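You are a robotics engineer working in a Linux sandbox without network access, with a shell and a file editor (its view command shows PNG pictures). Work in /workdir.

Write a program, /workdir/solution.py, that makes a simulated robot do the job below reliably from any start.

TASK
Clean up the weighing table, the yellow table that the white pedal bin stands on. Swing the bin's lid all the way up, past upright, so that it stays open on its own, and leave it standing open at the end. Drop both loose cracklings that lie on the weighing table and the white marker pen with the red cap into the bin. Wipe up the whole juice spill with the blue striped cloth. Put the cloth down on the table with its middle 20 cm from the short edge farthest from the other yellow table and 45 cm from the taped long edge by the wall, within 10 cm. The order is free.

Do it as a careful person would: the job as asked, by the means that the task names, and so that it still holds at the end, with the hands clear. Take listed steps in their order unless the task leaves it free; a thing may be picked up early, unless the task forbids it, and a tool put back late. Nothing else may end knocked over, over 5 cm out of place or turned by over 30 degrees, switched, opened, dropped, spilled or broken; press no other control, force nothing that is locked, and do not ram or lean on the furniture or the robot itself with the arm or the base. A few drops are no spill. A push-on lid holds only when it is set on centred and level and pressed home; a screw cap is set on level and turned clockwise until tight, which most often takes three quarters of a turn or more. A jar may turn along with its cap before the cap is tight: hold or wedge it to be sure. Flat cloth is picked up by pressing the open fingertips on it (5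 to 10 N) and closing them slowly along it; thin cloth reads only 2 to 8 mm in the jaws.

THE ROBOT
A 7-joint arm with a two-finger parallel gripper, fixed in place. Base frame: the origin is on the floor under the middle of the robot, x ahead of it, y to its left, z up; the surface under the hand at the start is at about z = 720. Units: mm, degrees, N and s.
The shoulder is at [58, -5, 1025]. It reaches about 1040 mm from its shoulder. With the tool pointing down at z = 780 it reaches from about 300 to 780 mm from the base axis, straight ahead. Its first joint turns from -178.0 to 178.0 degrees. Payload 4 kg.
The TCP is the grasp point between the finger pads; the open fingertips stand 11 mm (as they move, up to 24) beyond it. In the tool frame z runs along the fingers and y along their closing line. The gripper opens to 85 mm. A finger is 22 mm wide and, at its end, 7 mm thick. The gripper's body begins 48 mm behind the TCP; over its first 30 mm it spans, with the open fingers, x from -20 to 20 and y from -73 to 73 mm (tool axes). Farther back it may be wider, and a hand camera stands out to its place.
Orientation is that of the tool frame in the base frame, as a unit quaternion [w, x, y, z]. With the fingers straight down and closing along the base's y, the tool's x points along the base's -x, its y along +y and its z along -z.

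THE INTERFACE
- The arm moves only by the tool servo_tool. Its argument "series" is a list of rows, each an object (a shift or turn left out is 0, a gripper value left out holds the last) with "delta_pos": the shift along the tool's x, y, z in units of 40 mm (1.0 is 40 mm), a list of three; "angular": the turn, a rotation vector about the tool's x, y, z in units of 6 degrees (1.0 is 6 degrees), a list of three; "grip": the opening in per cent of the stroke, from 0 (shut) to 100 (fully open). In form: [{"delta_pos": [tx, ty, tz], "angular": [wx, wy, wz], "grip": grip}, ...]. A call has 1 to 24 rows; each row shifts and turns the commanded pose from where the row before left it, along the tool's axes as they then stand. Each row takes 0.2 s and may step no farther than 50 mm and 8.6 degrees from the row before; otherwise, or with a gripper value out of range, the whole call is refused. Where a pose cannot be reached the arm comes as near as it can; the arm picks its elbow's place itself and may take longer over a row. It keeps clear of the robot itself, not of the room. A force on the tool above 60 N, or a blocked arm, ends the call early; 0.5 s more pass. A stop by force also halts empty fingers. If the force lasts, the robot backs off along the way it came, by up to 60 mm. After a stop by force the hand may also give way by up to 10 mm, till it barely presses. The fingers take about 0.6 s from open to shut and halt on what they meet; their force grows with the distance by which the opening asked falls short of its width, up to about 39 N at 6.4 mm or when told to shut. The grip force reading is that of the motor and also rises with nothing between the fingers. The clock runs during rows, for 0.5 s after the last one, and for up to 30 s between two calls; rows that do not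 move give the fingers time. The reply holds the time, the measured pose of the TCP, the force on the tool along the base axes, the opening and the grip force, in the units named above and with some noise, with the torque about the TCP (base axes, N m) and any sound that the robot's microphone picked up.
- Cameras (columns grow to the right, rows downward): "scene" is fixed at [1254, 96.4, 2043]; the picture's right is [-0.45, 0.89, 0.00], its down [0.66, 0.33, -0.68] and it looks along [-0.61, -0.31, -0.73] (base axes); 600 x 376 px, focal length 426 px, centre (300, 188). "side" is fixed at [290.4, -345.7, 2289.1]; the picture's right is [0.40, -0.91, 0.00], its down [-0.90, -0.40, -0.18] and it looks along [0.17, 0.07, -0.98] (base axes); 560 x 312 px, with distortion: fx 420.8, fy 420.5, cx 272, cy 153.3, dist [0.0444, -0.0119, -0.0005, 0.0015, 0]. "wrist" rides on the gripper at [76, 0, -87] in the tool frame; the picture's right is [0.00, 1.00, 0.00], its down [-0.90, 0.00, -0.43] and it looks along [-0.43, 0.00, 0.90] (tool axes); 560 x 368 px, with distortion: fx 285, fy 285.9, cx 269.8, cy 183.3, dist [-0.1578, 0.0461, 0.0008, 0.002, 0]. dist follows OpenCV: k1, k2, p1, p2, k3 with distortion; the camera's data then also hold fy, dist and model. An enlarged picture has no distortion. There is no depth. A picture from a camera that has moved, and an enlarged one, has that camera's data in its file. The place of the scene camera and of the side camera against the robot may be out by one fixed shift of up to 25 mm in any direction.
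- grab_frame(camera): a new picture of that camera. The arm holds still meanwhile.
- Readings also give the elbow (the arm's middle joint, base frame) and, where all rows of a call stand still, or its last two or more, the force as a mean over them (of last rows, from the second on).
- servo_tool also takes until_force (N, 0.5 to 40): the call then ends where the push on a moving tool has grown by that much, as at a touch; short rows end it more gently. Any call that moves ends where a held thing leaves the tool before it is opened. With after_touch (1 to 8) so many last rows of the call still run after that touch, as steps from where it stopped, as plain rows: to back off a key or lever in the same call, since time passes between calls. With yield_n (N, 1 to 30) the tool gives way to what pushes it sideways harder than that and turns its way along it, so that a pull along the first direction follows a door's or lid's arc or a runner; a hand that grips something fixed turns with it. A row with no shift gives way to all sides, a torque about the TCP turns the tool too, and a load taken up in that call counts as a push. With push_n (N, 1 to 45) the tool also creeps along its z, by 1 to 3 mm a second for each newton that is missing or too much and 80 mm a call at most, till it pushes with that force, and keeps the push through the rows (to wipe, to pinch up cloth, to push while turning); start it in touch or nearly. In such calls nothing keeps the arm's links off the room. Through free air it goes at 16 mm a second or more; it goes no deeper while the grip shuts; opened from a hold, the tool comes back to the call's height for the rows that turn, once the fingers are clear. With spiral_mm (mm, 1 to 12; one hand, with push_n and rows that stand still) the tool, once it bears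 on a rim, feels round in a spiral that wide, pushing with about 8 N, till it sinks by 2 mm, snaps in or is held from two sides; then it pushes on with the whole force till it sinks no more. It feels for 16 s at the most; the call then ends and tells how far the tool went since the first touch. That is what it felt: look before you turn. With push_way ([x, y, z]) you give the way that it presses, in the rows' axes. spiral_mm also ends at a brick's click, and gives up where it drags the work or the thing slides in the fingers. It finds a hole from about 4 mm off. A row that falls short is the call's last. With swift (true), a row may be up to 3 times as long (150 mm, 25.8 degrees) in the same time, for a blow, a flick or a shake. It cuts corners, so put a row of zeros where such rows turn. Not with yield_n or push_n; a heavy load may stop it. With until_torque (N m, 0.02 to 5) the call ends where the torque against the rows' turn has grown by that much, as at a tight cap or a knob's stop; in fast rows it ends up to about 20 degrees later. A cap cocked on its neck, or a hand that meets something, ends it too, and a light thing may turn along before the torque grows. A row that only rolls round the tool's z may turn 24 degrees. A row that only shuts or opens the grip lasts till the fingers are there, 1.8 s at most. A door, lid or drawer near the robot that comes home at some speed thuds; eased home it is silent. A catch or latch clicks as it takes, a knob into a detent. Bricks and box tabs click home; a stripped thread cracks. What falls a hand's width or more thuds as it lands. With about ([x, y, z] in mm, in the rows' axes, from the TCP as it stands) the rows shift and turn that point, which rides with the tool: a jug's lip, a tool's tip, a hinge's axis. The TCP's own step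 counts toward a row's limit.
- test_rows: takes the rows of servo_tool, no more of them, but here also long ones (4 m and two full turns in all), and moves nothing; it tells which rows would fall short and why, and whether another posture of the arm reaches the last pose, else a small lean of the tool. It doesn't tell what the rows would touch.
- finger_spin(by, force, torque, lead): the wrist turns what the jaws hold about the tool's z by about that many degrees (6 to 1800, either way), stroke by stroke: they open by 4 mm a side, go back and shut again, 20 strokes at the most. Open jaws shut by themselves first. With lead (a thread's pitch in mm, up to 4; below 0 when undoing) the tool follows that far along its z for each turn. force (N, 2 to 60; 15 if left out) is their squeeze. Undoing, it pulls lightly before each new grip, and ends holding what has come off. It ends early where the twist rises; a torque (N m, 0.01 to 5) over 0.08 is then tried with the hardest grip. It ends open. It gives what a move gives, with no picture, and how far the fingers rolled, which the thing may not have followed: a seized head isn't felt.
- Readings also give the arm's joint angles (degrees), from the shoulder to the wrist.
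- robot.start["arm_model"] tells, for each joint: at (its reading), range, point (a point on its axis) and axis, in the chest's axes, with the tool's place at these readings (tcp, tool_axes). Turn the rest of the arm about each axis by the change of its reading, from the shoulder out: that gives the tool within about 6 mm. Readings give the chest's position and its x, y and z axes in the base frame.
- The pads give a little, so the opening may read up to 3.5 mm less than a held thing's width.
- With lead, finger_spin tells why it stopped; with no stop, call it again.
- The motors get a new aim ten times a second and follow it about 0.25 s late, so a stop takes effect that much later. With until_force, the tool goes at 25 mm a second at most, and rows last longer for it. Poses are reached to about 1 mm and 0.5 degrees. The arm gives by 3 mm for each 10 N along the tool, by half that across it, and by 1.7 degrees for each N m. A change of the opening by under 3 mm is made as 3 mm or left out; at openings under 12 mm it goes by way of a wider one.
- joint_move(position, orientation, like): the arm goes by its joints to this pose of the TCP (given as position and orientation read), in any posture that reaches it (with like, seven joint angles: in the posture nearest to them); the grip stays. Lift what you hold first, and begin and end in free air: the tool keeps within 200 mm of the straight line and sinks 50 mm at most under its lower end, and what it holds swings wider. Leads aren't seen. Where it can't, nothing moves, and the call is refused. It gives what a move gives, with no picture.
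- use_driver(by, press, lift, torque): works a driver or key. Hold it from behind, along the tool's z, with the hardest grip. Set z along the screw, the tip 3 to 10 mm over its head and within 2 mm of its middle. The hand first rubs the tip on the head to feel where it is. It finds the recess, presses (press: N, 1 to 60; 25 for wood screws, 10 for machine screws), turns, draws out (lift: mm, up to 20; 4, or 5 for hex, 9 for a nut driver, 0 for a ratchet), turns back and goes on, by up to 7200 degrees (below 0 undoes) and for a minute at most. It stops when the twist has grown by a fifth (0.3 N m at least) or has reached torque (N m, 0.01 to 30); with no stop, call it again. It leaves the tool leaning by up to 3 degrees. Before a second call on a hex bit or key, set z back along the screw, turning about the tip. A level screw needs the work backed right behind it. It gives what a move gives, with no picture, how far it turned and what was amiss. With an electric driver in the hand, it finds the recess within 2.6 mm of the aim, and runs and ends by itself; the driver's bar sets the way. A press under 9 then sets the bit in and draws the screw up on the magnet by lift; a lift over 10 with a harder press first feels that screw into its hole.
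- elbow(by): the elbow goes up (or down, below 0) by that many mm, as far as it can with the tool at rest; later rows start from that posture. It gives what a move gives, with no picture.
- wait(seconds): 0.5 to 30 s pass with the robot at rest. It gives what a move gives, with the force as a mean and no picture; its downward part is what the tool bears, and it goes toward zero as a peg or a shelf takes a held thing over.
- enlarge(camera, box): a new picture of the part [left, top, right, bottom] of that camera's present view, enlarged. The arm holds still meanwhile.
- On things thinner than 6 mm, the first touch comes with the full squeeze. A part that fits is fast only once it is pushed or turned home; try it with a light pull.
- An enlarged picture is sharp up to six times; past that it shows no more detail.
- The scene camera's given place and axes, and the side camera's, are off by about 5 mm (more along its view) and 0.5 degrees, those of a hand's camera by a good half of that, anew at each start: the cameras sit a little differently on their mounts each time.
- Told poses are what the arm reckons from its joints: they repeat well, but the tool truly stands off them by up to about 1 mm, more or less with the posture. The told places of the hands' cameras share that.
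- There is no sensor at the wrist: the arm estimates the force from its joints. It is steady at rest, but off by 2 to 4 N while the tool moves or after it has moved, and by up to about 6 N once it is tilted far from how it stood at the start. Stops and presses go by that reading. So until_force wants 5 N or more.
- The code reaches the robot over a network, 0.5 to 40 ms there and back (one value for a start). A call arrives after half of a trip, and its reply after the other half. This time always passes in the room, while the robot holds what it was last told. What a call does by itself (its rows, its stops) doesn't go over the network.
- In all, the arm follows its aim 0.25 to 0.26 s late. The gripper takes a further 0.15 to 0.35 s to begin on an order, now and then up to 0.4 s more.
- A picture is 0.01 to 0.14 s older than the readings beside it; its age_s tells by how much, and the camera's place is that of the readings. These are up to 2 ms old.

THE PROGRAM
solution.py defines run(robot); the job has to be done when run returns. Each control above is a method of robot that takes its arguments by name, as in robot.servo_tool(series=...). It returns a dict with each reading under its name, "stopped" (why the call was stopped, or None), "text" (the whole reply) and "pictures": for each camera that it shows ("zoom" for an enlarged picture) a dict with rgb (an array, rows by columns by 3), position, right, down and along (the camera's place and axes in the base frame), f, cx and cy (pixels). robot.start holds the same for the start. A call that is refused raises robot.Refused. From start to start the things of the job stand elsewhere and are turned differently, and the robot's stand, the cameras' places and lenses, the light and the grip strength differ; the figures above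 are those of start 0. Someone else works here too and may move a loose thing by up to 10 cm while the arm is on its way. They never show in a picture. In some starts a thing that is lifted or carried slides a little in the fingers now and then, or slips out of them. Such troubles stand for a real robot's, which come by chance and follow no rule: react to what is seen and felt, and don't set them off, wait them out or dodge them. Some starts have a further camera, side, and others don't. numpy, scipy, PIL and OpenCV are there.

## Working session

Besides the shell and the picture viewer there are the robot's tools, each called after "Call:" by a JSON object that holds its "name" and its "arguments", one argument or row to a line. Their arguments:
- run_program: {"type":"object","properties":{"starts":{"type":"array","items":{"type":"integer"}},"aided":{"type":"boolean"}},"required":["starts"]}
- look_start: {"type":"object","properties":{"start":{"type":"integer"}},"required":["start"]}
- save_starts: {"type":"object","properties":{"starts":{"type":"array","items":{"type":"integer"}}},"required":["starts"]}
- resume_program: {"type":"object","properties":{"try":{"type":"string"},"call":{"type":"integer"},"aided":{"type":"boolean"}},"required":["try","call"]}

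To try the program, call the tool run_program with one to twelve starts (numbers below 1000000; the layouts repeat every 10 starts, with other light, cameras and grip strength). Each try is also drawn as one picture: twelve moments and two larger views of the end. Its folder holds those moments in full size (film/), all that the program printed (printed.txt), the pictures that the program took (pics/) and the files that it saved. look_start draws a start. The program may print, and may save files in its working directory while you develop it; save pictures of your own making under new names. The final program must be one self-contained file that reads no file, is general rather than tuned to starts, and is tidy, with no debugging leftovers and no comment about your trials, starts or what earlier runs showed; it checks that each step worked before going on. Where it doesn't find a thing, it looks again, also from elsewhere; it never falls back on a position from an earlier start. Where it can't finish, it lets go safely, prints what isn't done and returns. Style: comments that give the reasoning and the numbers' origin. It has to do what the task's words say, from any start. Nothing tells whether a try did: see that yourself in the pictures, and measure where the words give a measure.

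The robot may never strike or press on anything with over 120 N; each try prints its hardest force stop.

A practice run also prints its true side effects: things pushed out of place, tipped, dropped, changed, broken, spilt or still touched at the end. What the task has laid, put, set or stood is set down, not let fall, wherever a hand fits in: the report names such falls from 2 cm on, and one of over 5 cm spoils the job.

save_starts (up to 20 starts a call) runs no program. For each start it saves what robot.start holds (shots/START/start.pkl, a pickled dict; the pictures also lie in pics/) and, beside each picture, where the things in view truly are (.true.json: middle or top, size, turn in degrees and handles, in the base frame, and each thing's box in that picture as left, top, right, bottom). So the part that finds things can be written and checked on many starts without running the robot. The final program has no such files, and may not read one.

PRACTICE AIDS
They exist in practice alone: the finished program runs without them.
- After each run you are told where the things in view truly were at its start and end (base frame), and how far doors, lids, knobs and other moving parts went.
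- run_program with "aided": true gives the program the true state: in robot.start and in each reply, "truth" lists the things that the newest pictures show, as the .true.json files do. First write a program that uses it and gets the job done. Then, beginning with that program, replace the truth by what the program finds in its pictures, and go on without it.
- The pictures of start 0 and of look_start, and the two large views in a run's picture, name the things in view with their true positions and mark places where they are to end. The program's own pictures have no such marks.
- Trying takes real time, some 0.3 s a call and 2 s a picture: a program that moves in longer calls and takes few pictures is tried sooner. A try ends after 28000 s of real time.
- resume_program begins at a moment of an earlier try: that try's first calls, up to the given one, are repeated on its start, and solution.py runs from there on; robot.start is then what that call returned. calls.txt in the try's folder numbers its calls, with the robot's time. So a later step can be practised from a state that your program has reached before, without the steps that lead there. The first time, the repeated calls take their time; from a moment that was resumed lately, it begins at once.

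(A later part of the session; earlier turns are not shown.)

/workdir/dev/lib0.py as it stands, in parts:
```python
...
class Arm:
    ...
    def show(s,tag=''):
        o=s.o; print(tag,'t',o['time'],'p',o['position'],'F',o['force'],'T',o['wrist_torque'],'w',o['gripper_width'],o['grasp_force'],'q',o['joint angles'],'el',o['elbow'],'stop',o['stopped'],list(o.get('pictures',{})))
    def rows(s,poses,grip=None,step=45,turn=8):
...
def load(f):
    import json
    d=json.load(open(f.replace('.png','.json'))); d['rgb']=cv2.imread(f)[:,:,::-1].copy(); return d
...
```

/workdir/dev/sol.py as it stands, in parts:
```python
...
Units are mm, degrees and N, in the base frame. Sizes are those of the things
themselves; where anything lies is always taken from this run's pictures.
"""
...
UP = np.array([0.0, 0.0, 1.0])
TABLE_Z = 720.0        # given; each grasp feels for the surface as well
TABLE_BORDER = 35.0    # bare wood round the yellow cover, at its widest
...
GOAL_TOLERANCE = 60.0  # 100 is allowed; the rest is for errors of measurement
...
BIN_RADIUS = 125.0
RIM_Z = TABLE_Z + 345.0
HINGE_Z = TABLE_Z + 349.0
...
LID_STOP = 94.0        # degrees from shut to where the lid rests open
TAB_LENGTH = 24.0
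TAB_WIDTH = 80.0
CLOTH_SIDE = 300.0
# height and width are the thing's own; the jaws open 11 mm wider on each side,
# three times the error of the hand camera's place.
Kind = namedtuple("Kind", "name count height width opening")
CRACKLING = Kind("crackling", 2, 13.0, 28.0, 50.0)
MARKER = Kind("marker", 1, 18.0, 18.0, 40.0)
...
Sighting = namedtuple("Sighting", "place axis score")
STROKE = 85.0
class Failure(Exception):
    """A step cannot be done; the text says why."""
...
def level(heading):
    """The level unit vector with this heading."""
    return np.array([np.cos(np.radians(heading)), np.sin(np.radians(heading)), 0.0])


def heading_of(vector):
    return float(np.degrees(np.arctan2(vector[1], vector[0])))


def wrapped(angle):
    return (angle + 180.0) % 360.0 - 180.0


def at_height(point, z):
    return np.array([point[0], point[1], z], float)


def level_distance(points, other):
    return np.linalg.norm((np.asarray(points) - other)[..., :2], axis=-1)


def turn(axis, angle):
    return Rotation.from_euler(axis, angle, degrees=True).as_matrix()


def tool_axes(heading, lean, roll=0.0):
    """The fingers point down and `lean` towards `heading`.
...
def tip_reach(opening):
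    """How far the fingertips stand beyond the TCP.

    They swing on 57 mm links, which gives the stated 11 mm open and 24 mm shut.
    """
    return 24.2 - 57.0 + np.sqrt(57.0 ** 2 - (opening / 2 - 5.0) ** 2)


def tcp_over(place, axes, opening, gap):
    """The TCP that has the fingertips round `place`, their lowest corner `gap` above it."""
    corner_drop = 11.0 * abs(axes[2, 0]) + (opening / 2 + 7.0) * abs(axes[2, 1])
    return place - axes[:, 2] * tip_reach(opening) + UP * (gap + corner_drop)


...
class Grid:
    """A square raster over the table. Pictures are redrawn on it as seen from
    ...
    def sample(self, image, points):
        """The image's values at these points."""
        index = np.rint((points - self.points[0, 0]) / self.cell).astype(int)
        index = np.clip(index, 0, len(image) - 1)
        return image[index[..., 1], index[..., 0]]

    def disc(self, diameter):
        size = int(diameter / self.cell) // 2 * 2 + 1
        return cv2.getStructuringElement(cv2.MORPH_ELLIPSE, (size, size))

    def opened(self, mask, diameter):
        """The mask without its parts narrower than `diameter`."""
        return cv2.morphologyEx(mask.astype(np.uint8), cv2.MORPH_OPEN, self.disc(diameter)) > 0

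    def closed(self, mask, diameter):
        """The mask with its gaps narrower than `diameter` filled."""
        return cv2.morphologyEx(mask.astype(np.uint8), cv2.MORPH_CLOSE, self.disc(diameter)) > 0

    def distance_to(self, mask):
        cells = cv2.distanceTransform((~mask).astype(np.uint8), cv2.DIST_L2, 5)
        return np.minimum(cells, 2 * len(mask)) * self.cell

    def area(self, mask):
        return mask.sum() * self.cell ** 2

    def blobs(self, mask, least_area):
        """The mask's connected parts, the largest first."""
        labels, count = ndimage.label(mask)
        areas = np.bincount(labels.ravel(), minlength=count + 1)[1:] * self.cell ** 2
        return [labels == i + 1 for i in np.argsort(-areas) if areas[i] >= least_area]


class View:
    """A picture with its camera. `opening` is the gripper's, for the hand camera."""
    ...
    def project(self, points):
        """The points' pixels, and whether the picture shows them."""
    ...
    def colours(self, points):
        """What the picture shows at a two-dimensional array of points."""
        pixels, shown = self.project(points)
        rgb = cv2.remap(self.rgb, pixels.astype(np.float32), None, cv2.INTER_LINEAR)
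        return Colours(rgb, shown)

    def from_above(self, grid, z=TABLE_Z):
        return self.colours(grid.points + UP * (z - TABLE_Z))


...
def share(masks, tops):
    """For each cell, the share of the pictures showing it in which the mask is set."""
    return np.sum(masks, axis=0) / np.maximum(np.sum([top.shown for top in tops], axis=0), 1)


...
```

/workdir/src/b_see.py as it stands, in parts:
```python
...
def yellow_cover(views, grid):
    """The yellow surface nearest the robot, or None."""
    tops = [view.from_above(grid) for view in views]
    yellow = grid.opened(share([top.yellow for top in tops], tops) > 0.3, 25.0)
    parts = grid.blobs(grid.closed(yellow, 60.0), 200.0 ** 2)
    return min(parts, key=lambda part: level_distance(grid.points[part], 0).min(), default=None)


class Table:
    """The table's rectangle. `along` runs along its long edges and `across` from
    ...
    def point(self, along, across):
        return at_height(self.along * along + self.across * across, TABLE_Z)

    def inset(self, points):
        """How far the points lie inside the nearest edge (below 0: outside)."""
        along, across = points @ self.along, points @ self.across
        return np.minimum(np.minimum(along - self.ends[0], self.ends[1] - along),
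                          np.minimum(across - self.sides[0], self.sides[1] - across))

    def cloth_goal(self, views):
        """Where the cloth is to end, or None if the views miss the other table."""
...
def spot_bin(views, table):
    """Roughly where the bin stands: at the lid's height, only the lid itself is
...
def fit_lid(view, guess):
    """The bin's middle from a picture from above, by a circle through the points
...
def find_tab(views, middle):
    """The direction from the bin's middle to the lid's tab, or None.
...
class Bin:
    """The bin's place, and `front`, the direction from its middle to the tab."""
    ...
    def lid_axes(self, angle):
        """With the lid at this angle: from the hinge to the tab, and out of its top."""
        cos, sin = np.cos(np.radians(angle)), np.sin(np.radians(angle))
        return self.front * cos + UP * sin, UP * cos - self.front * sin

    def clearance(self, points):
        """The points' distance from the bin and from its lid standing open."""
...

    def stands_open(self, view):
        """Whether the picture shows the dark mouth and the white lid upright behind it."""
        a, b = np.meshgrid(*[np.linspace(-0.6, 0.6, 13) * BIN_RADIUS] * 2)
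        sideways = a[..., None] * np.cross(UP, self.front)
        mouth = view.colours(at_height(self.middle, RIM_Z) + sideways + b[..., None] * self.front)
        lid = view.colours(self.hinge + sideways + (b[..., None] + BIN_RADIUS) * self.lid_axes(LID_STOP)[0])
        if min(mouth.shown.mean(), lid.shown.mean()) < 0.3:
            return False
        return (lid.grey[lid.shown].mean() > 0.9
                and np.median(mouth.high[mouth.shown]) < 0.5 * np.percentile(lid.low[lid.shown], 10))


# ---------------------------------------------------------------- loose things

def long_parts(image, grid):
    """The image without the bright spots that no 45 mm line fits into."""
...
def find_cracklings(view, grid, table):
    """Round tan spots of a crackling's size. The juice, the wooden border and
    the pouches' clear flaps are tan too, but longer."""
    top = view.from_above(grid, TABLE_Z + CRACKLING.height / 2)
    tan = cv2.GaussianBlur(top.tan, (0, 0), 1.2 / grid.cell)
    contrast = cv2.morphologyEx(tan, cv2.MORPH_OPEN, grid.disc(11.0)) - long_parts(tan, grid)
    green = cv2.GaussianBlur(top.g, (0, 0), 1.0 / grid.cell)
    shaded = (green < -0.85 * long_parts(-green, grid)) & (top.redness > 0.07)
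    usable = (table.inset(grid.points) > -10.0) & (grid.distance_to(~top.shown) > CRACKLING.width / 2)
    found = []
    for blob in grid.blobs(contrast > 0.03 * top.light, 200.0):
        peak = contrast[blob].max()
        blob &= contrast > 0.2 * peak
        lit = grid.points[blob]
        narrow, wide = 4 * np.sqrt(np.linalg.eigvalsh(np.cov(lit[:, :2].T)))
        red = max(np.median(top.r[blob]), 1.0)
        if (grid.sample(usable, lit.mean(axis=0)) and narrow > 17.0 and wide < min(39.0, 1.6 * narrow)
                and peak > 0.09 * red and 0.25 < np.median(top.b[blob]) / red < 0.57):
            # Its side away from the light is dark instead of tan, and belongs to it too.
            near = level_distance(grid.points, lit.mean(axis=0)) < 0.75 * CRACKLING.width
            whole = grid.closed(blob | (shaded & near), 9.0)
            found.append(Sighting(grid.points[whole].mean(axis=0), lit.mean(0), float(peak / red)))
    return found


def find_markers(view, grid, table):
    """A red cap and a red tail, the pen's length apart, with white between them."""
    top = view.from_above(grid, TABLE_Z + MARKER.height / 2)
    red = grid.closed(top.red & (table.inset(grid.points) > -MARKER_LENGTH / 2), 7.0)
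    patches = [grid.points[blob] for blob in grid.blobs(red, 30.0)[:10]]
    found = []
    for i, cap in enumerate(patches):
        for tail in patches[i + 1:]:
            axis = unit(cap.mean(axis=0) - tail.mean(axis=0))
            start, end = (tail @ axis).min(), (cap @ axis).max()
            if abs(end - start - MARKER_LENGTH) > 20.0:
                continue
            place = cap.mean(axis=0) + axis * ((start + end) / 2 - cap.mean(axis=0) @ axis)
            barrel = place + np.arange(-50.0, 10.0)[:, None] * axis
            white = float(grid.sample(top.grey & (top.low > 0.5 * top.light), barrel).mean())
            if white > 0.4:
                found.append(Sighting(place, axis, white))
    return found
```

```bash
cd /workdir; python3 - <<'E'
p='src/b_see.py'; s=open(p).read()
s=s.replace('''    green = cv2.GaussianBlur(top.g, (0, 0), 1.0 / grid.cell)
    shaded = (green < -0.85 * long_parts(-green, grid)) & (top.redness > 0.07)
''','')
a=s.index("        lit = grid.points[blob]"); b=s.index("def find_markers")
s=s[:a]+'''        place = grid.points[blob].mean(axis=0)
        # A disc is four standard deviations wide.
        narrow, wide = 4 * np.sqrt(np.abs(np.linalg.eigvalsh(np.cov(grid.points[blob][:, :2].T, bias=True))))
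        red = max(np.median(top.r[blob]), 1.0)
        if (grid.sample(usable, place) and narrow > 17.0 and wide < min(39.0, 1.6 * narrow)
                and peak > 0.09 * red and 0.25 < np.median(top.b[blob]) / red < 0.57):
            found.append(Sighting(place, None, float(peak / red)))
    return found


'''+s[b:]
s=s.rstrip()+'''


def find_things(kind, view, grid, table):
    """The things of this kind in the picture, the clearest first."""
    finder = find_markers if kind is MARKER else find_cracklings
    return sorted(finder(view, grid, table), key=lambda sighting: -sighting.score)


def cloth_mask(top, grid):
    """Blue, with the 12 mm white stripes filled in."""
    return grid.closed(grid.opened(top.blue, 6.0), 40.0)


def find_cloth(view, grid, table):
    """The cloth's cells, or None. The blue crates stand off the table."""
    cloth = cloth_mask(view.from_above(grid), grid) & (table.inset(grid.points) > 0)
    return next(iter(grid.blobs(cloth, 70.0 ** 2)), None)


def find_puddle(views, grid, table):
    """The cells of the largest orange-brown patch that is wider than a crackling, or None."""
    tops = [view.from_above(grid) for view in views]
    juice = share([top.warm & ~top.yellow & ~top.red & (top.redness > 0.12) for top in tops], tops) > 0.5
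    juice = ndimage.binary_fill_holes(grid.closed(juice & (table.inset(grid.points) > TABLE_BORDER), 7.0))
    return next(iter(grid.blobs(grid.opened(juice, CRACKLING.width + 8.0), 30.0 ** 2)), None)


def find_wet(view, grid):
    """The cells with juice on them, down to drops 4 mm across.

    Drops are bluer and less green than the cover round them. Shadows and stains
    are not bluer, and the cover's pale specks and glints are not less green.
    """
    top = view.from_above(grid)
    clean = top.yellow.astype(np.float32)

    def around(image):
        sigma = 15.0 / grid.cell
        return cv2.GaussianBlur(image * clean, (0, 0), sigma) / (cv2.GaussianBlur(clean, (0, 0), sigma) + 1e-6)

    blueness = top.b / np.maximum(top.r, 1.0)
    wet = (blueness > around(blueness) + 0.1) & (top.g < 0.95 * around(top.g))
    return grid.opened(grid.closed(wet, 3.0), 4.0) & (grid.distance_to(cloth_mask(top, grid)) > 25.0)


def find_clutter(views, grid, table):
    """The cells of things that the cloth must not touch: whatever lies on the
    cover and is neither juice nor the cloth itself."""
    tops = [view.from_above(grid) for view in views]
    other = [top.shown & ~top.yellow & ~(top.warm & (top.redness > 0.12))
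             & (grid.distance_to(cloth_mask(top, grid)) > 20.0) for top in tops]
    clutter = grid.opened((share(other, tops) > 0.5) & (table.inset(grid.points) > TABLE_BORDER), 12.0)
    return sum(grid.blobs(clutter, 35.0 ** 2), np.zeros_like(clutter))


def count_in_bin(kind, view, middle):
    """How many things of this kind show on the bin's dark floor, 25 mm up."""
    grid = Grid(middle, BIN_RADIUS, 1.5)
    top = view.from_above(grid, TABLE_Z + 25.0 + kind.height / 2)
    floor = level_distance(grid.points, middle) < BIN_RADIUS
    coloured = floor & top.warm & (top.r > np.median(top.r[floor]) + 15.0)
    if kind is MARKER:
        return min(1, len(grid.blobs(coloured & (top.g < 0.55 * top.r), 100.0)))
    return min(kind.count, len(grid.blobs(grid.opened(coloured & (top.g > 0.6 * top.r), 9.0), 150.0)))

'''
open(p,'w').write(s)
E
cat > src/c_arm.py <<'E'

# ---------------------------------------------------------------- the arm

# The hand's outermost points in the tool frame: fingertips, knuckles, camera, wrist.
HAND_OUTLINE = np.array(
    [[x, side * y, z] for side in (-1, 1) for x, y, z in [
        (0, 0, 24), (0, 50, 11), (20, 73, -48), (-20, 73, -48), (0, 73, -110), (100, 25, -87),
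        (95, 45, -160), (-60, 30, -110), (45, 45, -310), (-45, 45, -310)]], float)


class Arm:
    """Moves in base-frame poses, each a pair of TCP position and tool axes."""

    def __init__(self, robot):
        self.robot = robot
        self._note(robot.start)
        model = robot.start["arm_model"]
        joints = np.array(model["point"], float)
        chest_axes = np.array(robot.start["chest axes"], float)
        self.shoulder = at_height(joints[0], joints[1][2]) @ chest_axes + robot.start["chest position"]
        self.upper_arm = np.linalg.norm(joints[3] - joints[1])
        self.forearm = np.linalg.norm(joints[5] - joints[3])
        self.hand = np.linalg.norm(model["tcp"] - joints[5])
        self.camera_error = np.zeros(3)  # in the tool frame

    def _note(self, reply):
        w, x, y, z = reply["orientation"]
        self.reply = reply
        self.position = np.array(reply["position"], float)
        self.axes = Rotation.from_quat([x, y, z, w]).as_matrix()
        self.opening = float(reply["gripper_width"])

    @property
    def tips(self):
        return self.position + self.axes[:, 2] * tip_reach(self.opening)

    def bearing(self, point):
        return heading_of(point - self.shoulder)

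    def radius(self, point):
        return level_distance(point, self.shoulder)

    def polar(self, bearing, radius, z):
        return at_height(self.shoulder + level(bearing) * radius, z)

    def reaches(self, position, axes):
        """The elbow's range allows 243 to 735 mm from shoulder to wrist; near
        either limit the arm swings its elbow about to follow small moves."""
        return 315.0 < np.linalg.norm(position - axes[:, 2] * self.hand - self.shoulder) < 705.0

    def leans(self, place, gaps):
        """The leans, least first, with which the fingertips reach these heights over `place`."""
        found = []
        for lean in sorted(range(-30, 61, 2), key=abs):
            axes = tool_axes(self.bearing(place), lean)
            if all(self.reaches(tcp_over(place, axes, 0.0, gap), axes) for gap in gaps):
                found.append(lean)
        if not found:
            raise Failure("the place is out of reach")
        return found

    def pose_over(self, place, gap, roll=0.0):
        axes = tool_axes(self.bearing(place), self.leans(place, [gap])[0], roll)
        return tcp_over(place, axes, 0.0, gap), axes

    def square_up(self, position, axes):
        """Go to a pose in free air with the elbow up and the wrist joints centred."""
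        wrist = position - axes[:, 2] * self.hand - self.shoulder
        a, b, c = self.upper_arm, self.forearm, np.linalg.norm(wrist)
        wrist_slope, spread, bend, tool_slope = np.degrees(np.arccos(np.clip(
            [wrist[2] / c, (a * a + c * c - b * b) / (2 * a * c), (c * c - a * a - b * b) / (2 * a * b), axes[2, 2]],
            -1.0, 1.0)))
        slope = wrist_slope - spread
        rightward = level(heading_of(wrist) - 90.0)
        roll = np.degrees(np.arctan2(axes[:, 0] @ rightward, axes[:, 1] @ rightward))
        like = np.array([heading_of(wrist), slope, 0.0, bend, 0.0, tool_slope - slope - bend, -roll])
        orientation = np.roll(Rotation.from_matrix(axes).as_quat(), 1)
        self._note(self.robot.joint_move(position=position.tolist(), orientation=orientation.tolist(),
                                         like=like.tolist()))
        if self.reply["stopped"]:
            raise Failure(self.reply["stopped"])

    def _rows(self, poses, step):
        rows, position, axes = [], self.position, self.axes
        for goal, goal_axes in poses:
            rotation = Rotation.from_matrix(axes.T @ goal_axes).as_rotvec(degrees=True)
            count = int(max(np.linalg.norm(goal - position) / step, np.linalg.norm(rotation) / 8.0)) + 1
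            for _ in range(count):
                rows.append({"delta_pos": (axes.T @ (goal - position) / count / 40.0).tolist(),
                             "angular": (rotation / count / 6.0).tolist()})
                axes = axes @ Rotation.from_rotvec(rotation / count, degrees=True).as_matrix()
            position = goal
        return rows

    def move(self, poses, step=40.0, opening=None, **options):
        """Go straight from pose to pose, at most `step` a row. With until_force,
        tell whether it touched; any other stop is a failure."""
        rows = self._rows(poses, step)
        if opening is not None:
            rows[0]["grip"] = 100.0 * opening / STROKE
        for first in range(0, len(rows), 24):
            self._note(self.robot.servo_tool(series=rows[first:first + 24], **options))
            if self.reply["stopped"]:
                if "until_force" in options:
                    return True
                raise Failure(self.reply["stopped"])
        if np.linalg.norm(self.position - poses[-1][0]) > 25.0:
            raise Failure("the arm fell short of its aim")
        return False

    def shift(self, offset, **options):
        return self.move([(self.position + offset, self.axes)], **options)

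    def touch_down(self, depth):
        """Sink until the hand touches. 7 N is clear of the force reading's drift."""
        if not self.shift(-UP * depth, step=3.5, until_force=7.0):
            raise Failure("the table was not felt where it should be")

    def grip(self, opening, step=8.0, **options):
        """Move the fingers there by `step` a row, and give them time to arrive."""
        count = int(abs(opening - self.opening) / step) + 1
        rows = [{"grip": float(np.clip(100.0 * value / STROKE, 0.0, 100.0))}
                for value in np.linspace(self.opening, opening, count + 1)[1:]]
        self._note(self.robot.servo_tool(series=rows + [{}] * 2, **options))

    def wait(self, seconds):
        self._note(self.robot.wait(seconds=seconds))

    def _hand_view(self, picture):
        view = View(picture, self.opening)
        view.position -= self.axes @ self.camera_error
        return view

    def look(self):
        return self._hand_view(self.robot.grab_frame(camera="wrist")["pictures"]["wrist"])

    def look_enlarged(self, points):
        """An enlarged picture of the part of the hand camera's view that holds the points."""
        view = self.look()
        pixels, shown = view.project(points)
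        if shown.mean() < 0.5:
            raise Failure("the place to inspect is out of the hand camera's view")
        box = np.r_[np.floor(pixels[shown].min(axis=0)), np.ceil(pixels[shown].max(axis=0))]
        return self._hand_view(self.robot.enlarge(camera="wrist", box=box.astype(int).tolist())["pictures"]["zoom"])

    def arc(self, start, end):
        """Poses from start to end that swing round the base instead of cutting past it."""
        (first, first_axes), (last, last_axes) = start, end
        a, b = (np.array([self.bearing(point), self.radius(point), point[2]]) for point in (first, last))
        b[0] = a[0] + wrapped(b[0] - a[0])
        twist = Rotation.from_matrix((turn("z", b[0] - a[0]) @ first_axes).T @ last_axes).as_rotvec()
        parts = np.linspace(0.0, 1.0, int(np.linalg.norm(last - first) / 75.0) + 2)[1:]
        return [(self.polar(*(a + (b - a) * part)),
                 turn("z", (b[0] - a[0]) * part) @ first_axes @ Rotation.from_rotvec(twist * part).as_matrix())
                for part in parts]

E
cat > src/d_job.py <<'E'

# ---------------------------------------------------------------- the job

OVER_BIN = RIM_Z - TABLE_Z + 85.0  # a gap that clears the rim even if the pen swings down by half its length


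class Job:
    """The steps, and what has been found and done so far."""

    def __init__(self, robot):
        self.robot = robot
        self.arm = Arm(robot)
        self.survey_views = []
        self.table = self.bin = self.goal = self.puddle = None
        self.lid_open = False
        self.hints = {CRACKLING: [], MARKER: []}  # places that are worth a close look
        self.binned = {CRACKLING: 0, MARKER: 0}
        self.cloth_place = None
        self.cloth_hang = None  # how far it hangs below the fingers while it is held
        self.wipe_way = self.wet = self.clutter = None
        self.clean_passes = 0

    def attempt(self, what, step, tries):
        """Do a step, and again from a free hand if it fails. Tell whether it was done."""
        for _ in range(tries):
            try:
                step()
                return True
            except (Failure, self.robot.Refused) as reason:
                print(f"{what}: {reason}")
                self.let_go()
        return False

    def let_go(self):
        """Set down whatever is in the hand and get clear of the table."""
        arm = self.arm
        try:
            if self.table is not None and arm.opening > 1.5 and arm.reply["grasp_force"] > 5.0:
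                place = at_height(arm.tips, TABLE_Z)
                if self.table.inset(place) < 10.0 or self.bin.clearance(place) < 120.0:
                    place = self.lift_place()
                self.travel(arm.pose_over(place, max(arm.tips[2] - TABLE_Z, 40.0)))
                self.travel(arm.pose_over(place, 40.0), step=20.0)
                arm.shift(-UP * 38.0, step=4.0, until_force=7.0)
                arm.grip(60.0)
            if arm.tips[2] < TABLE_Z + 100.0:
                arm.shift(UP * 100.0, step=20.0)
        except (Failure, self.robot.Refused) as reason:
            print(f"getting clear: {reason}")
        self.cloth_hang = None

    # -- moving and looking

    def room(self, poses):
        """The hand's least distance from the bin in these poses."""
        return min(self.bin.clearance(position + HAND_OUTLINE @ axes.T).min() for position, axes in poses)

    def travel(self, goal, **options):
        """Go to a pose: directly, else over the bin, else between it and the base."""
        arm = self.arm
        start = (arm.position, arm.axes)
        over, inside = [], []
        for position, axes in (start, goal):
            bearing, height = arm.bearing(position), max(position[2], TABLE_Z + OVER_BIN + 25.0)
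            over.append((arm.polar(bearing, min(arm.radius(position), 500.0), height), axes))
            inside.append((arm.polar(bearing, 330.0, max(position[2], TABLE_Z + 100.0)), tool_axes(bearing, 0.0)))
        routes = []
        for by_way_of in ([], over, inside):
            stops = [start, *by_way_of, goal]
            routes.append([pose for leg in zip(stops, stops[1:]) for pose in arm.arc(*leg)])
        arm.move(max(routes, key=lambda route: min(self.room(route), 35.0)), **options)

    def look_at(self, place):
        """A wide picture round a place on the table, from above the bin's height."""
        arm = self.arm
        radius = np.clip(arm.radius(place) - 60.0, 340.0, 500.0)
        # The camera is then 550 mm up and 45 mm farther out, and looks back by 25
        # degrees; the place is to show 12 degrees off its axis, away from the fingers.
        lean = max(13.0 + np.degrees(np.arctan2(arm.radius(place) - radius - 45.0, 550.0)), 0.0)
        self.travel((arm.polar(arm.bearing(place), radius, TABLE_Z + 450.0), tool_axes(arm.bearing(place), lean)),
                    opening=STROKE)
        return arm.look()

    def places_to_search(self):
        """Places that cover the part of the table in reach, the nearest to the hand first."""
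        table = self.table
        places = [table.point(along, across)
                  for along in np.linspace(table.ends[0] + 130.0, table.ends[1] - 130.0, 5)
                  for across in np.linspace(table.sides[0] + 110.0, table.sides[1] - 130.0, 3)]
        return sorted((place for place in places if self.arm.radius(place) < 900.0 and self.bin.clearance(place) > 0),
                      key=lambda place: level_distance(place, self.arm.position))

    # -- the survey

    def survey(self):
        """Find the table, the cloth's goal and the bin, and note where the loose things seem to be."""
        arm = self.arm
        fixed = [View(self.robot.grab_frame(camera=name)["pictures"][name])
                 for name in ("scene", "side") if name in self.robot.start["pictures"]]
        grid = Grid(arm.shoulder, 950.0, 10.0)
        cover = yellow_cover(fixed + [arm.look()] + self.survey_views, grid)
        bearings = [60.0, 0.0, -60.0]
        if cover is not None:
            bearings = np.percentile([arm.bearing(point) for point in grid.points[cover]], [90, 55, 20])
        for bearing in sorted(bearings, key=lambda value: abs(value - arm.bearing(arm.position))):
            # Both poses are 200 mm above the bin: one sees the near side of the table, one the far side.
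            for radius, z, lean in ((400.0, RIM_Z + 225.0, 15.0), (450.0, RIM_Z + 265.0, 40.0)):
                arm.square_up(arm.polar(bearing, radius, z), tool_axes(bearing, lean))
                self.survey_views.append(arm.look())
        views = self.survey_views
        self.table = Table(views + fixed)
        self.goal = self.table.cloth_goal(views + fixed)
        middle = spot_bin(views + fixed, self.table)
        if middle is None:
            raise Failure("the bin was not found")
        self.bin = Bin(middle, -level(arm.bearing(middle)))

        grid = Grid(self.table.point(self.table.ends.mean(), self.table.sides.mean()), 750.0, 2.0)
        for kind, hints in self.hints.items():
            sightings = [sighting for view in views for sighting in find_things(kind, view, grid, self.table)]
            for sighting in sorted(sightings, key=lambda sighting: -sighting.score):
                if all(level_distance(sighting.place, hint) > kind.width for hint in hints):
                    hints.append(sighting.place)
        cloths = [cloth for view in views if (cloth := find_cloth(view, grid, self.table)) is not None]
        if cloths:
            self.cloth_place = grid.points[max(cloths, key=np.sum)].mean(axis=0)
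        puddle = find_puddle(views, grid, self.table)
        if puddle is not None:
            self.puddle = grid.points[puddle].mean(axis=0)

    def calibrate(self):
        """Measure how far the hand camera is off its stated place.

        The error turns with the hand, so between two looks half a turn apart the
        puddle, which nobody can move, seems to shift by twice the error.
        """
        if self.puddle is None:
            self.locate_puddle()
        grid = Grid(self.puddle, 120.0, 0.75)
        places = []
        for roll in (90.0, -90.0):
            self.travel(self.arm.pose_over(self.puddle, 130.0, roll), opening=STROKE)
            puddle = find_puddle([self.arm.look()], grid, self.table)
            if puddle is None:
                raise Failure("the puddle did not show from close by")
            places.append(grid.points[puddle].mean(axis=0))
        error = (places[1] - places[0]) / 2
        if np.linalg.norm(error) > 12.0:
            raise Failure("the two looks at the puddle disagree")
        self.arm.camera_error += self.arm.axes.T @ error

    # -- the lid

    def measure_bin(self):
        """Find the lid's middle and its tab from above."""
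        arm, middle = self.arm, self.bin.middle
        views = []
        # The lid's outline is true only from straight above; the second look is
        # from nearer the robot, which shifts the background behind the tab.
        for back, lean in ((105.0, 33.0), (190.0, 40.0)):
            bearing = arm.bearing(middle)
            self.travel((arm.polar(bearing, arm.radius(middle) - back, HINGE_Z + 205.0), tool_axes(bearing, lean)),
                        opening=STROKE)
            views.append(arm.look())
        middle = fit_lid(views[0], middle)
        front = None if middle is None else find_tab(views, middle)
        if front is None:
            self.survey_views = []
            self.survey()
            raise Failure("the lid or its tab did not show from above")
        self.bin = Bin(middle, front)

    def lid_pose(self, angle, radius, below):
        """The shut fingertips' upper corner `radius` from the hinge and `below` the lid's underside.

        The fingers point 42 degrees forward at first, as more would fold the arm
        up, and rise with the lid so that the wrist stays in reach.
        """
        to_tab, outward = self.bin.lid_axes(angle)
        corner = self.bin.hinge + to_tab * radius - outward * below
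        bearing = self.arm.bearing(corner)
        heading = bearing + np.clip(wrapped(heading_of(-self.bin.front) - bearing), -15.0, 15.0)
        axes = tool_axes(heading, 42.0 + 0.28 * max(angle, 0.0))
        return corner - axes @ [11.0, 0.0, tip_reach(0.0)], axes

    def open_lid(self):
        """Hook the shut fingertips under the tab and take it round the hinge."""
        arm = self.arm
        self.measure_bin()
        edge = 2 * BIN_RADIUS
        position, axes = self.lid_pose(0.0, edge + 70.0, 28.0)
        arm.square_up(position + UP * 150.0, axes)
        arm.move([(position, axes)], step=25.0, opening=0.0)
        if not self.bin.tab_in_place(arm.look()):
            arm.shift(UP * 150.0)
            raise Failure("the tab is no longer where it was seen")
        # The corner stays 8 mm off the bin's wall until it is above the rim, then
        # goes in under the lid. The lid is top-heavy from about 85 degrees and
        # settles by itself; pushing it against its stop would rock the bin.
        touched = arm.move([self.lid_pose(0.0, edge + 8.0, 28.0)], step=5.0, until_force=7.0)
        if touched:
            arm.move([(position, axes), (position + UP * 150.0, axes)])
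            raise Failure("the fingers met something in front of the tab")
        angles = np.r_[np.arange(0.0, 84.0, 3.5), np.linspace(84.0, LID_STOP - 1.5, 7)]
        arm.move([self.lid_pose(angle, np.interp(angle, [4.0, 25.0], [edge + 8.0, edge - 5.0]), 0.0)
                  for angle in angles], step=17.0)
        arm.wait(1.0)
        self.check_lid()

    def check_lid(self):
        """Stand back and see that the lid stays open without the hand."""
        arm, middle = self.arm, self.bin.middle
        pose = (arm.polar(arm.bearing(middle), arm.radius(middle) - 170.0, RIM_Z + 220.0),
                tool_axes(arm.bearing(middle), 52.0))
        if self.room([(arm.position, arm.axes)]) < 35.0:
            arm.move([pose], step=25.0)
        else:
            self.travel(pose)
        arm.wait(1.0)
        self.lid_open = self.bin.stands_open(arm.look())
        if not self.lid_open:
            raise Failure("the lid does not stand open")

    # -- the cracklings and the marker

    def nearest(self, kind, view, place):
        """The sighting nearest to a place, as far off as someone may have moved the thing."""
        sightings = find_things(kind, view, Grid(place, 210.0, 1.0), self.table)
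        return min(sightings, key=lambda sighting: level_distance(sighting.place, place), default=None)

    def hand_choices(self, place, gaps, rolls):
        """Tool axes with which the hand can come straight down on a place, clear of the bin."""
        leans = self.arm.leans(place, gaps)
        for lean in (lean for lean in leans if (lean - leans[0]) % 10 == 0):
            choices = [tool_axes(self.arm.bearing(place), lean, roll) for roll in rolls(lean)]
            choices = [axes for axes in choices if self.room([(tcp_over(place, axes, 0.0, 0.0), axes)]) > 15.0]
            if choices:
                return choices
        raise Failure("the hand does not fit beside the bin")

    def look_closely(self, kind, place):
        axes = self.hand_choices(place, [150.0], lambda lean: (0.0, 45.0, -45.0, 90.0, -90.0))[0]
        self.travel((tcp_over(place, axes, 0.0, 150.0), axes), opening=STROKE)
        view = self.arm.look()
        return self.nearest(kind, view, place), view

    def search(self, kind):
        """A close sighting of such a thing, with its picture: where one was last
        seen, or else anywhere on the table."""
        hints, places = self.hints[kind], self.places_to_search()
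        while hints or places:
            if hints:
                sighting, view = self.look_closely(kind, hints.pop(0))
                if sighting is not None:
                    return sighting, view
            else:
                place = places.pop(0)
                seen = find_things(kind, self.look_at(place), Grid(place, 330.0, 1.5), self.table)
                hints.extend(sighting.place for sighting in seen[:3])
        return None, None

    def plan_grasp(self, kind, sighting, view):
        """The tool axes, and the offset from the thing's middle, that leave the
        open fingers the most room from the table's rim and from other things."""
        grid = Grid(sighting.place, 90.0, 1.0)
        top = view.from_above(grid)
        offsets = grid.points - sighting.place
        if kind is MARKER:
            own = np.abs(offsets @ np.cross(UP, sighting.axis)) < kind.width / 2 + 6.0
            slides = (0.0, -12.0, 12.0, -24.0)

            def rolls(lean):
                axis = tool_axes(self.arm.bearing(sighting.place), lean).T @ sighting.axis
                return [roll for roll in (heading_of(axis), heading_of(-axis)) if abs(roll) < 150.0]
        else:
            own = np.linalg.norm(offsets, axis=-1) < kind.width / 2 + 4.0
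            slides = (0.0, -3.0, 3.0)

            def rolls(_):
                return np.arange(-120.0, 121.0, 6.0)

        # The wooden border is flat and harmless, but on the robot's side it has a raised rim.
        flat_border = ((self.table.inset(grid.points) < TABLE_BORDER) & ~top.red & (top.r < 0.8 * top.light)
                       & (grid.points @ self.table.across > self.table.sides[0] + TABLE_BORDER))
        free = grid.distance_to(grid.opened(top.shown & ~top.yellow & ~own & ~flat_border, 5.0))
        pads = np.array([[x, side * (kind.opening / 2 + y), 0.0]
                         for x in (-11.0, 0.0, 11.0) for y in (-4.0, 8.0) for side in (-1, 1)])

        def merit(choice):
            axes, offset = choice
            room = np.minimum(grid.sample(free, sighting.place + offset + pads @ axes.T), 12.0)
            uneven = abs(axes[2, 1]) * kind.opening  # how much higher one fingertip is than the other
            facing_out = axes[:, 0] @ level(self.arm.bearing(sighting.place))
            return room.min() + room.mean() - uneven + facing_out - 0.2 * np.linalg.norm(offset)

        return max(((axes, level(heading_of(axes[:, 0])) * slide)
                    for axes in self.hand_choices(sighting.place, [0.0, 80.0], rolls) for slide in slides), key=merit)

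    def pick(self, kind, sighting, view):
        arm = self.arm
        self.hints[kind].insert(0, sighting.place)
        axes, offset = self.plan_grasp(kind, sighting, view)
        self.travel((tcp_over(sighting.place, axes, 0.0, 80.0), axes))
        # A last look, in case someone has moved it meanwhile.
        again = self.nearest(kind, arm.look(), sighting.place)
        if again is not None:
            self.hints[kind][0] = again.place
        if again is None or level_distance(again.place, sighting.place) > 10.0:
            raise Failure("it is no longer where it was seen")
        place = again.place + offset
        arm.move([(tcp_over(place, axes, kind.opening, kind.height + 8.0), axes)], step=15.0, opening=kind.opening)
        arm.touch_down(kind.height + 18.0)
        # The cloth and the pouches are 3 mm thick; more means that a finger sits on something.
        surface = arm.position[2] - tcp_over(place, axes, arm.opening, 0.0)[2]
        if surface > 6.0:
            raise Failure("a finger came down on top of something")
        # The tips reach farther as they close, and are not to scrape or to nip what lies under the thing.
        arm.shift(UP * (1.5 + tip_reach(kind.width) - tip_reach(kind.opening)))
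        arm.grip(8.0)
        if not 11.0 < arm.opening < kind.width + 8.0:
            arm.grip(kind.opening)
            raise Failure("the fingers did not close on it")
        arm.shift(UP * 45.0, step=12.0, opening=0.0)
        self.require_hold()

    def require_hold(self):
        if self.arm.opening < 7.0:
            raise Failure("it slipped out of the fingers")

    def lift_place(self):
        """Where to rise beside the bin: far from the edges, so that a thing that
        slips from up there stays on the table."""
        ring = [self.bin.middle + level(angle) * (BIN_RADIUS + 140.0) for angle in range(0, 360, 10)]
        limit = max(580.0, min(self.arm.radius(place) for place in ring))
        return max((place for place in ring if self.arm.radius(place) <= limit), key=self.table.inset)

    def carry_to_bin(self, kind):
        """Carry low over the table, rise only beside the bin, and go over its mouth."""
        arm, beside = self.arm, self.lift_place()
        try:
            for place, gap in ((beside, 50.0), (beside, OVER_BIN), (self.bin.middle, OVER_BIN)):
                self.travel(arm.pose_over(place, gap), step=28.0)
                self.require_hold()
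        finally:
            self.hints[kind][0] = at_height(arm.tips, TABLE_Z)
        self.hints[kind].pop(0)

    def look_into_bin(self, kind):
        self.travel(self.arm.pose_over(self.bin.middle, OVER_BIN), opening=STROKE)
        return count_in_bin(kind, self.arm.look(), self.bin.middle)

    def bin_one(self, kind):
        """Get one more thing of this kind into the bin."""
        arm = self.arm
        sighting, view = self.search(kind)
        if sighting is None:
            # It may have slipped out of the fingers over the mouth.
            if self.look_into_bin(kind) <= self.binned[kind]:
                raise Failure("it was found neither on the table nor in the bin")
        else:
            self.pick(kind, sighting, view)
            self.carry_to_bin(kind)
            if not self.bin.mouth_is_dark(arm.look()):
                raise Failure("the bin's open mouth is not under the hand")
            above = (arm.position, arm.axes)
            arm.shift(UP * (RIM_Z - 10.0 - arm.tips[2]), step=25.0)
            arm.grip(65.0, step=20.0)
            heard = "thud" in arm.reply["text"]
            arm.move([above], opening=STROKE)
            if not heard and count_in_bin(kind, arm.look(), self.bin.middle) <= self.binned[kind]:
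                raise Failure("it was neither heard to land nor seen in the bin")
        self.binned[kind] += 1

    def bin_all(self):
        """A thing that fails waits its turn again: another may have been in the fingers' way."""
        waiting = [CRACKLING] * CRACKLING.count + [MARKER] * MARKER.count
        for _ in range(14):
            if not waiting:
                return
            kind = waiting.pop(0)
            if not self.attempt(kind.name, lambda: self.bin_one(kind), 1):
                waiting.append(kind)

    # -- the cloth and the juice

    def locate_puddle(self):
        """Look for the puddle; return the picture that shows it and the grid and cells in it."""
        for place in ([] if self.puddle is None else [self.puddle]) + self.places_to_search():
            view, grid = self.look_at(place), Grid(place, 400.0, 2.0)
            puddle = find_puddle([view], grid, self.table)
            if puddle is not None:
                self.puddle = grid.points[puddle].mean(axis=0)
                return view, grid.points[puddle]
        raise Failure("the juice was not found")

    def locate_cloth(self):
        """Look for the cloth until it lies in the middle of the view; return a grid and its cells."""
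        places = ([] if self.cloth_place is None else [self.cloth_place]) + self.places_to_search()
        for _ in range(len(places) + 2):
            if not places:
                break
            place = places.pop(0)
            grid = Grid(place, 400.0, 2.0)
            cloth = find_cloth(self.look_at(place), grid, self.table)
            if cloth is not None:
                self.cloth_place = grid.points[cloth].mean(axis=0)
                if level_distance(self.cloth_place, place) < 60.0:
                    return grid, cloth
                places.insert(0, self.cloth_place)
        raise Failure("the cloth was not found")

    def take_cloth(self):
        """Pinch the cloth up by its middle, from where it hangs shortest."""
        arm = self.arm
        grid, cloth = self.locate_cloth()
        # Beyond 650 mm the hand could not press straight down.
        merit = grid.distance_to(~cloth) - 0.2 * level_distance(grid.points, self.cloth_place)
        merit = np.minimum(merit, np.maximum(merit - 2.0 * (arm.radius(grid.points) - 650.0), 50.0))
        spot = grid.points[cloth][np.argmax(merit[cloth])]
        axes = self.hand_choices(spot, [0.0, 100.0], lambda lean: (0.0, 90.0, -90.0))[0]
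        self.travel((tcp_over(spot, axes, STROKE, 100.0), axes))
        top = arm.look().from_above(grid)
        now, before = cloth_mask(top, grid) & (self.table.inset(grid.points) > 0), cloth & top.shown
        if (now & before).sum() < 0.65 * (now | before).sum():
            raise Failure("the cloth is no longer where it was seen")
        arm.move([(tcp_over(spot, axes, STROKE, 25.0), axes)], step=20.0)
        arm.touch_down(35.0)
        arm.grip(0.0, step=5.0, push_n=7.0)
        self.require_cloth()
        # Lying open, it will hang as far as its farthest corner; of a heap that is not known.
        lies_open = grid.area(cloth) > 0.75 * CLOTH_SIDE ** 2
        hang = level_distance(grid.points[cloth], spot).max() if lies_open else CLOTH_SIDE
        arm.move([arm.pose_over(spot, hang)], step=18.0)
        self.require_cloth()
        self.cloth_hang = hang

    def require_cloth(self):
        self.cloth_place = at_height(self.arm.tips, TABLE_Z)
        if self.arm.opening < 1.5:
            raise Failure("the cloth is not in the fingers")

    def plan_wipe(self):
        """Choose the way in which to work across the puddle.

        The cloth would catch a pouch and carry it off. Trailed behind the fingers
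        it reaches 200 mm back and 100 mm to either side, but only 25 mm ahead.
        """
        view, self.wet = self.locate_puddle()
        grid = Grid(self.puddle, 400.0, 2.0)
        clutter = find_clutter([view], grid, self.table)
        clutter |= find_clutter(self.survey_views, grid, self.table) & ~view.from_above(grid).shown
        self.clutter = grid.points[clutter]
        cost = 30.0 * np.exp(-grid.distance_to(clutter) / 12.0) + (self.table.inset(grid.points) < 0)

        def swept_cost(way):
            side = np.cross(UP, way)
            ahead, beside = grid.points @ way, grid.points @ side
            return cost[(ahead > (self.wet @ way).min() - 200.0) & (ahead < (self.wet @ way).max() + 35.0)
                        & (beside > (self.wet @ side).min() - 100.0) & (beside < (self.wet @ side).max() + 100.0)].sum()

        self.wipe_way = min((level(heading) for heading in range(0, 360, 5)), key=swept_cost)

    def wipe_once(self):
        """Lay the cloth down trailing, press it to and fro across the wet place
        while advancing, and lift it off backwards."""
        arm, way = self.arm, self.wipe_way
        side = np.cross(UP, way)
        ahead, beside = (self.wet - self.puddle) @ way, (self.wet - self.puddle) @ side
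        # The cloth begins behind the leading finger, so the strokes go on 12 mm
        # past the juice, but end 40 mm short of anything that lies there.
        in_lane = np.abs((self.clutter - self.puddle) @ side) < np.abs(beside).max() + 100.0
        obstacles = (self.clutter[in_lane] - self.puddle) @ way
        last = np.clip(obstacles[obstacles > 0].min(initial=np.inf) - 40.0, ahead.max() - 5.0, ahead.max() + 12.0)
        # The fingertips press a strip 22 mm wide, so strokes 16 mm apart overlap.
        lines = np.linspace(ahead.min(), last, int((last - ahead.min()) / 16.0) + 2)
        corners = [self.puddle + way * line + side * end for i, line in enumerate(lines)
                   for end in (beside.min(), beside.max())[::(-1) ** i]]
        behind = self.puddle + way * (ahead.min() - 130.0)
        lean = max((arm.leans(corner, [0.0])[0] for corner in corners), key=abs)
        roll = (arm.bearing(self.puddle) - heading_of(side) + 90.0) % 180.0 - 90.0  # the jaws close along the way
        axes = tool_axes(arm.bearing(self.puddle), lean, roll)

        def pose(place, gap):
            return tcp_over(place, axes, 0.0, gap), axes

        self.travel(pose(behind, self.cloth_hang), step=22.0)
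        arm.move([pose(behind, 150.0), pose(self.puddle + way * ahead.min(), 18.0)], step=20.0)
        arm.touch_down(28.0)
        gap = arm.position[2] - pose(self.puddle, 0.0)[0][2]
        arm.move([pose(corner, gap) for corner in corners], step=17.0, push_n=7.0)
        arm.move([pose(corners[-1] - way * 45.0, 55.0), pose(behind, self.cloth_hang)], step=20.0)
        self.require_cloth()

    def juice_left(self):
        """The points of juice that show round the wiped place, with the cloth held aside."""
        grid = Grid(self.puddle, level_distance(self.wet, self.puddle).max() + 45.0, 0.7)
        region = ((grid.distance_to(grid.mask_of(self.wet)) < 45.0)
                  & (grid.distance_to(grid.mask_of(self.clutter)) > 25.0)
                  & (self.table.inset(grid.points) > TABLE_BORDER))
        return grid.points[find_wet(self.arm.look_enlarged(grid.points[region]), grid) & region]

    def wipe(self):
        """Wipe until no juice shows, and once more for the film that is too thin to see."""
        if self.wipe_way is None:
            self.plan_wipe()
        self.take_cloth()
        for _ in range(7):
            self.wipe_once()
            left = self.juice_left()
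            self.wet = np.vstack([self.wet, left])
            self.clean_passes = 0 if len(left) else self.clean_passes + 1
            if self.clean_passes == 2:
                return
        raise Failure("juice still shows on the table")

    def put_cloth_down(self):
        """Lower the hanging cloth straight onto the goal, so that it heaps up round the fingers."""
        arm = self.arm
        if self.goal is None:
            raise Failure("the other yellow table was not seen, so the cloth's place is unknown")
        if self.cloth_hang is None:
            self.take_cloth()
        self.travel(arm.pose_over(self.goal, self.cloth_hang), step=22.0)
        arm.move([arm.pose_over(self.goal, 30.0)], step=15.0)
        arm.shift(-UP * 22.0, step=4.0, until_force=7.0)
        arm.grip(70.0, step=12.0)
        self.cloth_hang, self.cloth_place = None, self.goal
        arm.shift(UP * 150.0, step=15.0)
        self.locate_cloth()
        miss = level_distance(self.cloth_place, self.goal)
        if miss > GOAL_TOLERANCE:
            raise Failure(f"the cloth's middle lies {miss:.0f} mm from its place")

    def do(self):
        """Do what can be done, and return what is left undone."""
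        if not self.attempt("survey", self.survey, 2):
            return ["the whole job, as the table or the bin was not found"]
        self.attempt("hand camera", self.calibrate, 2)
        if self.attempt("lid", self.open_lid, 3):
            self.bin_all()
        undone = [f"{kind.count - count} {kind.name} not in the bin"
                  for kind, count in self.binned.items() if count < kind.count]
        if not self.attempt("wiping", self.wipe, 6):
            undone.append("the juice is not wiped up")
        if not self.attempt("cloth", self.put_cloth_down, 4):
            undone.append("the cloth is not in its place")
        if not self.attempt("lid", self.check_lid, 1):
            undone.append("the lid does not stand open")
        return undone


def run(robot):
    undone = Job(robot).do()
    print("Not done: " + "; ".join(undone) if undone else "Done.")
E
python3 - <<'E'
p='/workdir/src/a_head.py'; s=open(p).read()
s=s.replace('''    def disc(self, diameter):''','''    def mask_of(self, points):
        """The cells that hold one of these points."""
        mask = np.zeros(self.points.shape[:2], bool)
        index = np.rint((points - self.points[0, 0]) / self.cell).astype(int)[:, :2]
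        index = index[np.all((index >= 0) & (index < len(mask)), axis=1)]
        mask[index[:, 1], index[:, 0]] = True
        return mask

    def disc(self, diameter):''')
open(p,'w').write(s)
p='/workdir/src/b_see.py'; s=open(p).read()
a=s.index("    def stands_open"); b=s.index("# ---------------------------------------------------------------- loose")
s=s[:a]+'''    def _patch(self, view, angle, radii, width):
        """The colours on a rectangle in the plane of the lid at this angle, between
        two distances from the hinge; None if the picture shows too little of it."""
        radius, sideways = np.meshgrid(np.linspace(*radii, 13), np.linspace(-width / 2, width / 2, 13))
        patch = view.colours(self.hinge + radius[..., None] * self.lid_axes(angle)[0]
                             + sideways[..., None] * np.cross(UP, self.front))
        return patch if patch.shown.mean() > 0.3 else None

    def tab_in_place(self, view):
        """Seen from in front and above, the dark tab ends against the bin's white wall."""
        end = 2 * BIN_RADIUS + TAB_LENGTH
        tab = self._patch(view, 0.0, (end - 18.0, end - 8.0), TAB_WIDTH / 2)
        wall = self._patch(view, 0.0, (end + 6.0, end + 16.0), TAB_WIDTH / 2)
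        return bool(tab and wall) and np.median(tab.high[tab.shown]) < 0.75 * np.median(wall.low[wall.shown])

    def mouth_is_dark(self, view):
        """Whether the picture looks into the black inside of the bin."""
        mouth = self._patch(view, 0.0, (0.4 * BIN_RADIUS, 1.6 * BIN_RADIUS), 1.2 * BIN_RADIUS)
        return bool(mouth) and np.percentile(mouth.high[mouth.shown], 60) < 0.45 * np.percentile(view.rgb, 99)

    def stands_open(self, view):
        """Whether the picture shows the dark mouth and the white lid upright behind it."""
        lid = self._patch(view, LID_STOP, (0.4 * BIN_RADIUS, 1.6 * BIN_RADIUS), 1.2 * BIN_RADIUS)
        return bool(lid) and lid.grey[lid.shown].mean() > 0.9 and self.mouth_is_dark(view)


'''+s[b:]
open(p,'w').write(s)
E
cat > dev/trace.py <<'E'


# ---- development tracing (not part of the final program)
import time as _time
np.set_printoptions(precision=1, suppress=True, linewidth=200)
_log=open('trace.txt','w')
def _short(v):
    if isinstance(v,Kind): return v.name
    if isinstance(v,Sighting): return 'S(%s,%.2f)'%(v.place[:2],v.score)
    if isinstance(v,np.ndarray): return str(v) if v.size<=3 else 'arr%s'%(v.shape,)
    if isinstance(v,(tuple,list)): return '('+','.join(_short(x) for x in v[:4])+')'
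    if isinstance(v,(int,float,bool,str,np.generic)) or v is None: return str(v)
    return type(v).__name__
def _wrap(cls,name):
    f=getattr(cls,name)
    def g(self,*a,**k):
        arm=self if cls is Arm else self.arm; out='?'
        try:
            r=f(self,*a,**k); out=_short(r); return r
        except Exception as e:
            out='EXC '+str(e)[:150]; raise
        finally:
            o=arm.reply; x=''
            if name=='survey' and self.table: x='goal %s bin %s hints %s cloth %s puddle %s'%(self.goal,self.bin and self.bin.middle,[_short(h) for h in self.hints.values()],self.cloth_place,self.puddle)
            if name=='calibrate': x=arm.camera_error
            if name=='measure_bin': x='%s %.1f'%(self.bin.middle,heading_of(self.bin.front))
            if name=='plan_wipe' and self.wipe_way is not None: x='way %.0f puddle %s n %d'%(heading_of(self.wipe_way),self.puddle,len(self.wet))
            if name=='locate_cloth': x=self.cloth_place
            print('%6.1f %s%s -> %s | tips %s w %.1f q %s %s'%(o['time'],name,_short(a),out,arm.tips,arm.opening,np.rint(o['joint angles']).astype(int),x),file=_log,flush=True)
    setattr(cls,name,g)
for _n in 'survey calibrate measure_bin open_lid check_lid nearest plan_grasp pick carry_to_bin bin_one look_into_bin locate_cloth take_cloth plan_wipe wipe_once juice_left put_cloth_down let_go'.split():
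    if hasattr(Job,_n): _wrap(Job,_n)
for _n in 'touch_down grip'.split(): _wrap(Arm,_n)
E
cat > dev/build.sh <<'E'
cd /workdir; cat src/a_head.py src/b_see.py src/c_arm.py src/d_job.py > dev/sol.py; cat dev/sol.py "$@" > solution.py; python3 -m py_compile solution.py
E
sh dev/build.sh dev/trace.py
cat > dev/t6.py <<'E'
from lib0 import load
from sol import *
import glob
G=Grid((352,-29),90,0.7); out=[]
for f in ['006_start9/pics/144','006_start9/pics/146','006_start9/pics/162','007_start9/pics/143','007_start9/pics/144','008_start9/pics/156','008_start9/pics/167']:
    v=View(load('runs/'+f+'_zoom.png')); w=find_wet(v,G); t=v.from_above(G); im=np.dstack([t.b,t.g,t.r]).astype(np.uint8); im2=im.copy(); im2[w]=(255,0,255); out.append(np.vstack([im,im2]))
cv2.imwrite('pics/s.png',np.hstack(out))
B=Bin(np.array([499.3,-469.3,720]),level(135))
for n in ['011','015','038']:
    v=View(load(f'runs/003_start9/pics/{n}_wrist.png'),0); print(n,B.tab_in_place(v),B.stands_open(v))
for n in ['060','081','102']:
    v=View(load(f'runs/004_start9/pics/{n}_wrist.png'),51); print(n,B.mouth_is_dark(v),count_in_bin(CRACKLING,v,B.middle),count_in_bin(MARKER,v,B.middle))
E
python3 dev/t6.py
```

```text
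011 False False
015 True False
038 False True
060 True 1 0
081 True 2 0
102 True 2 1
```

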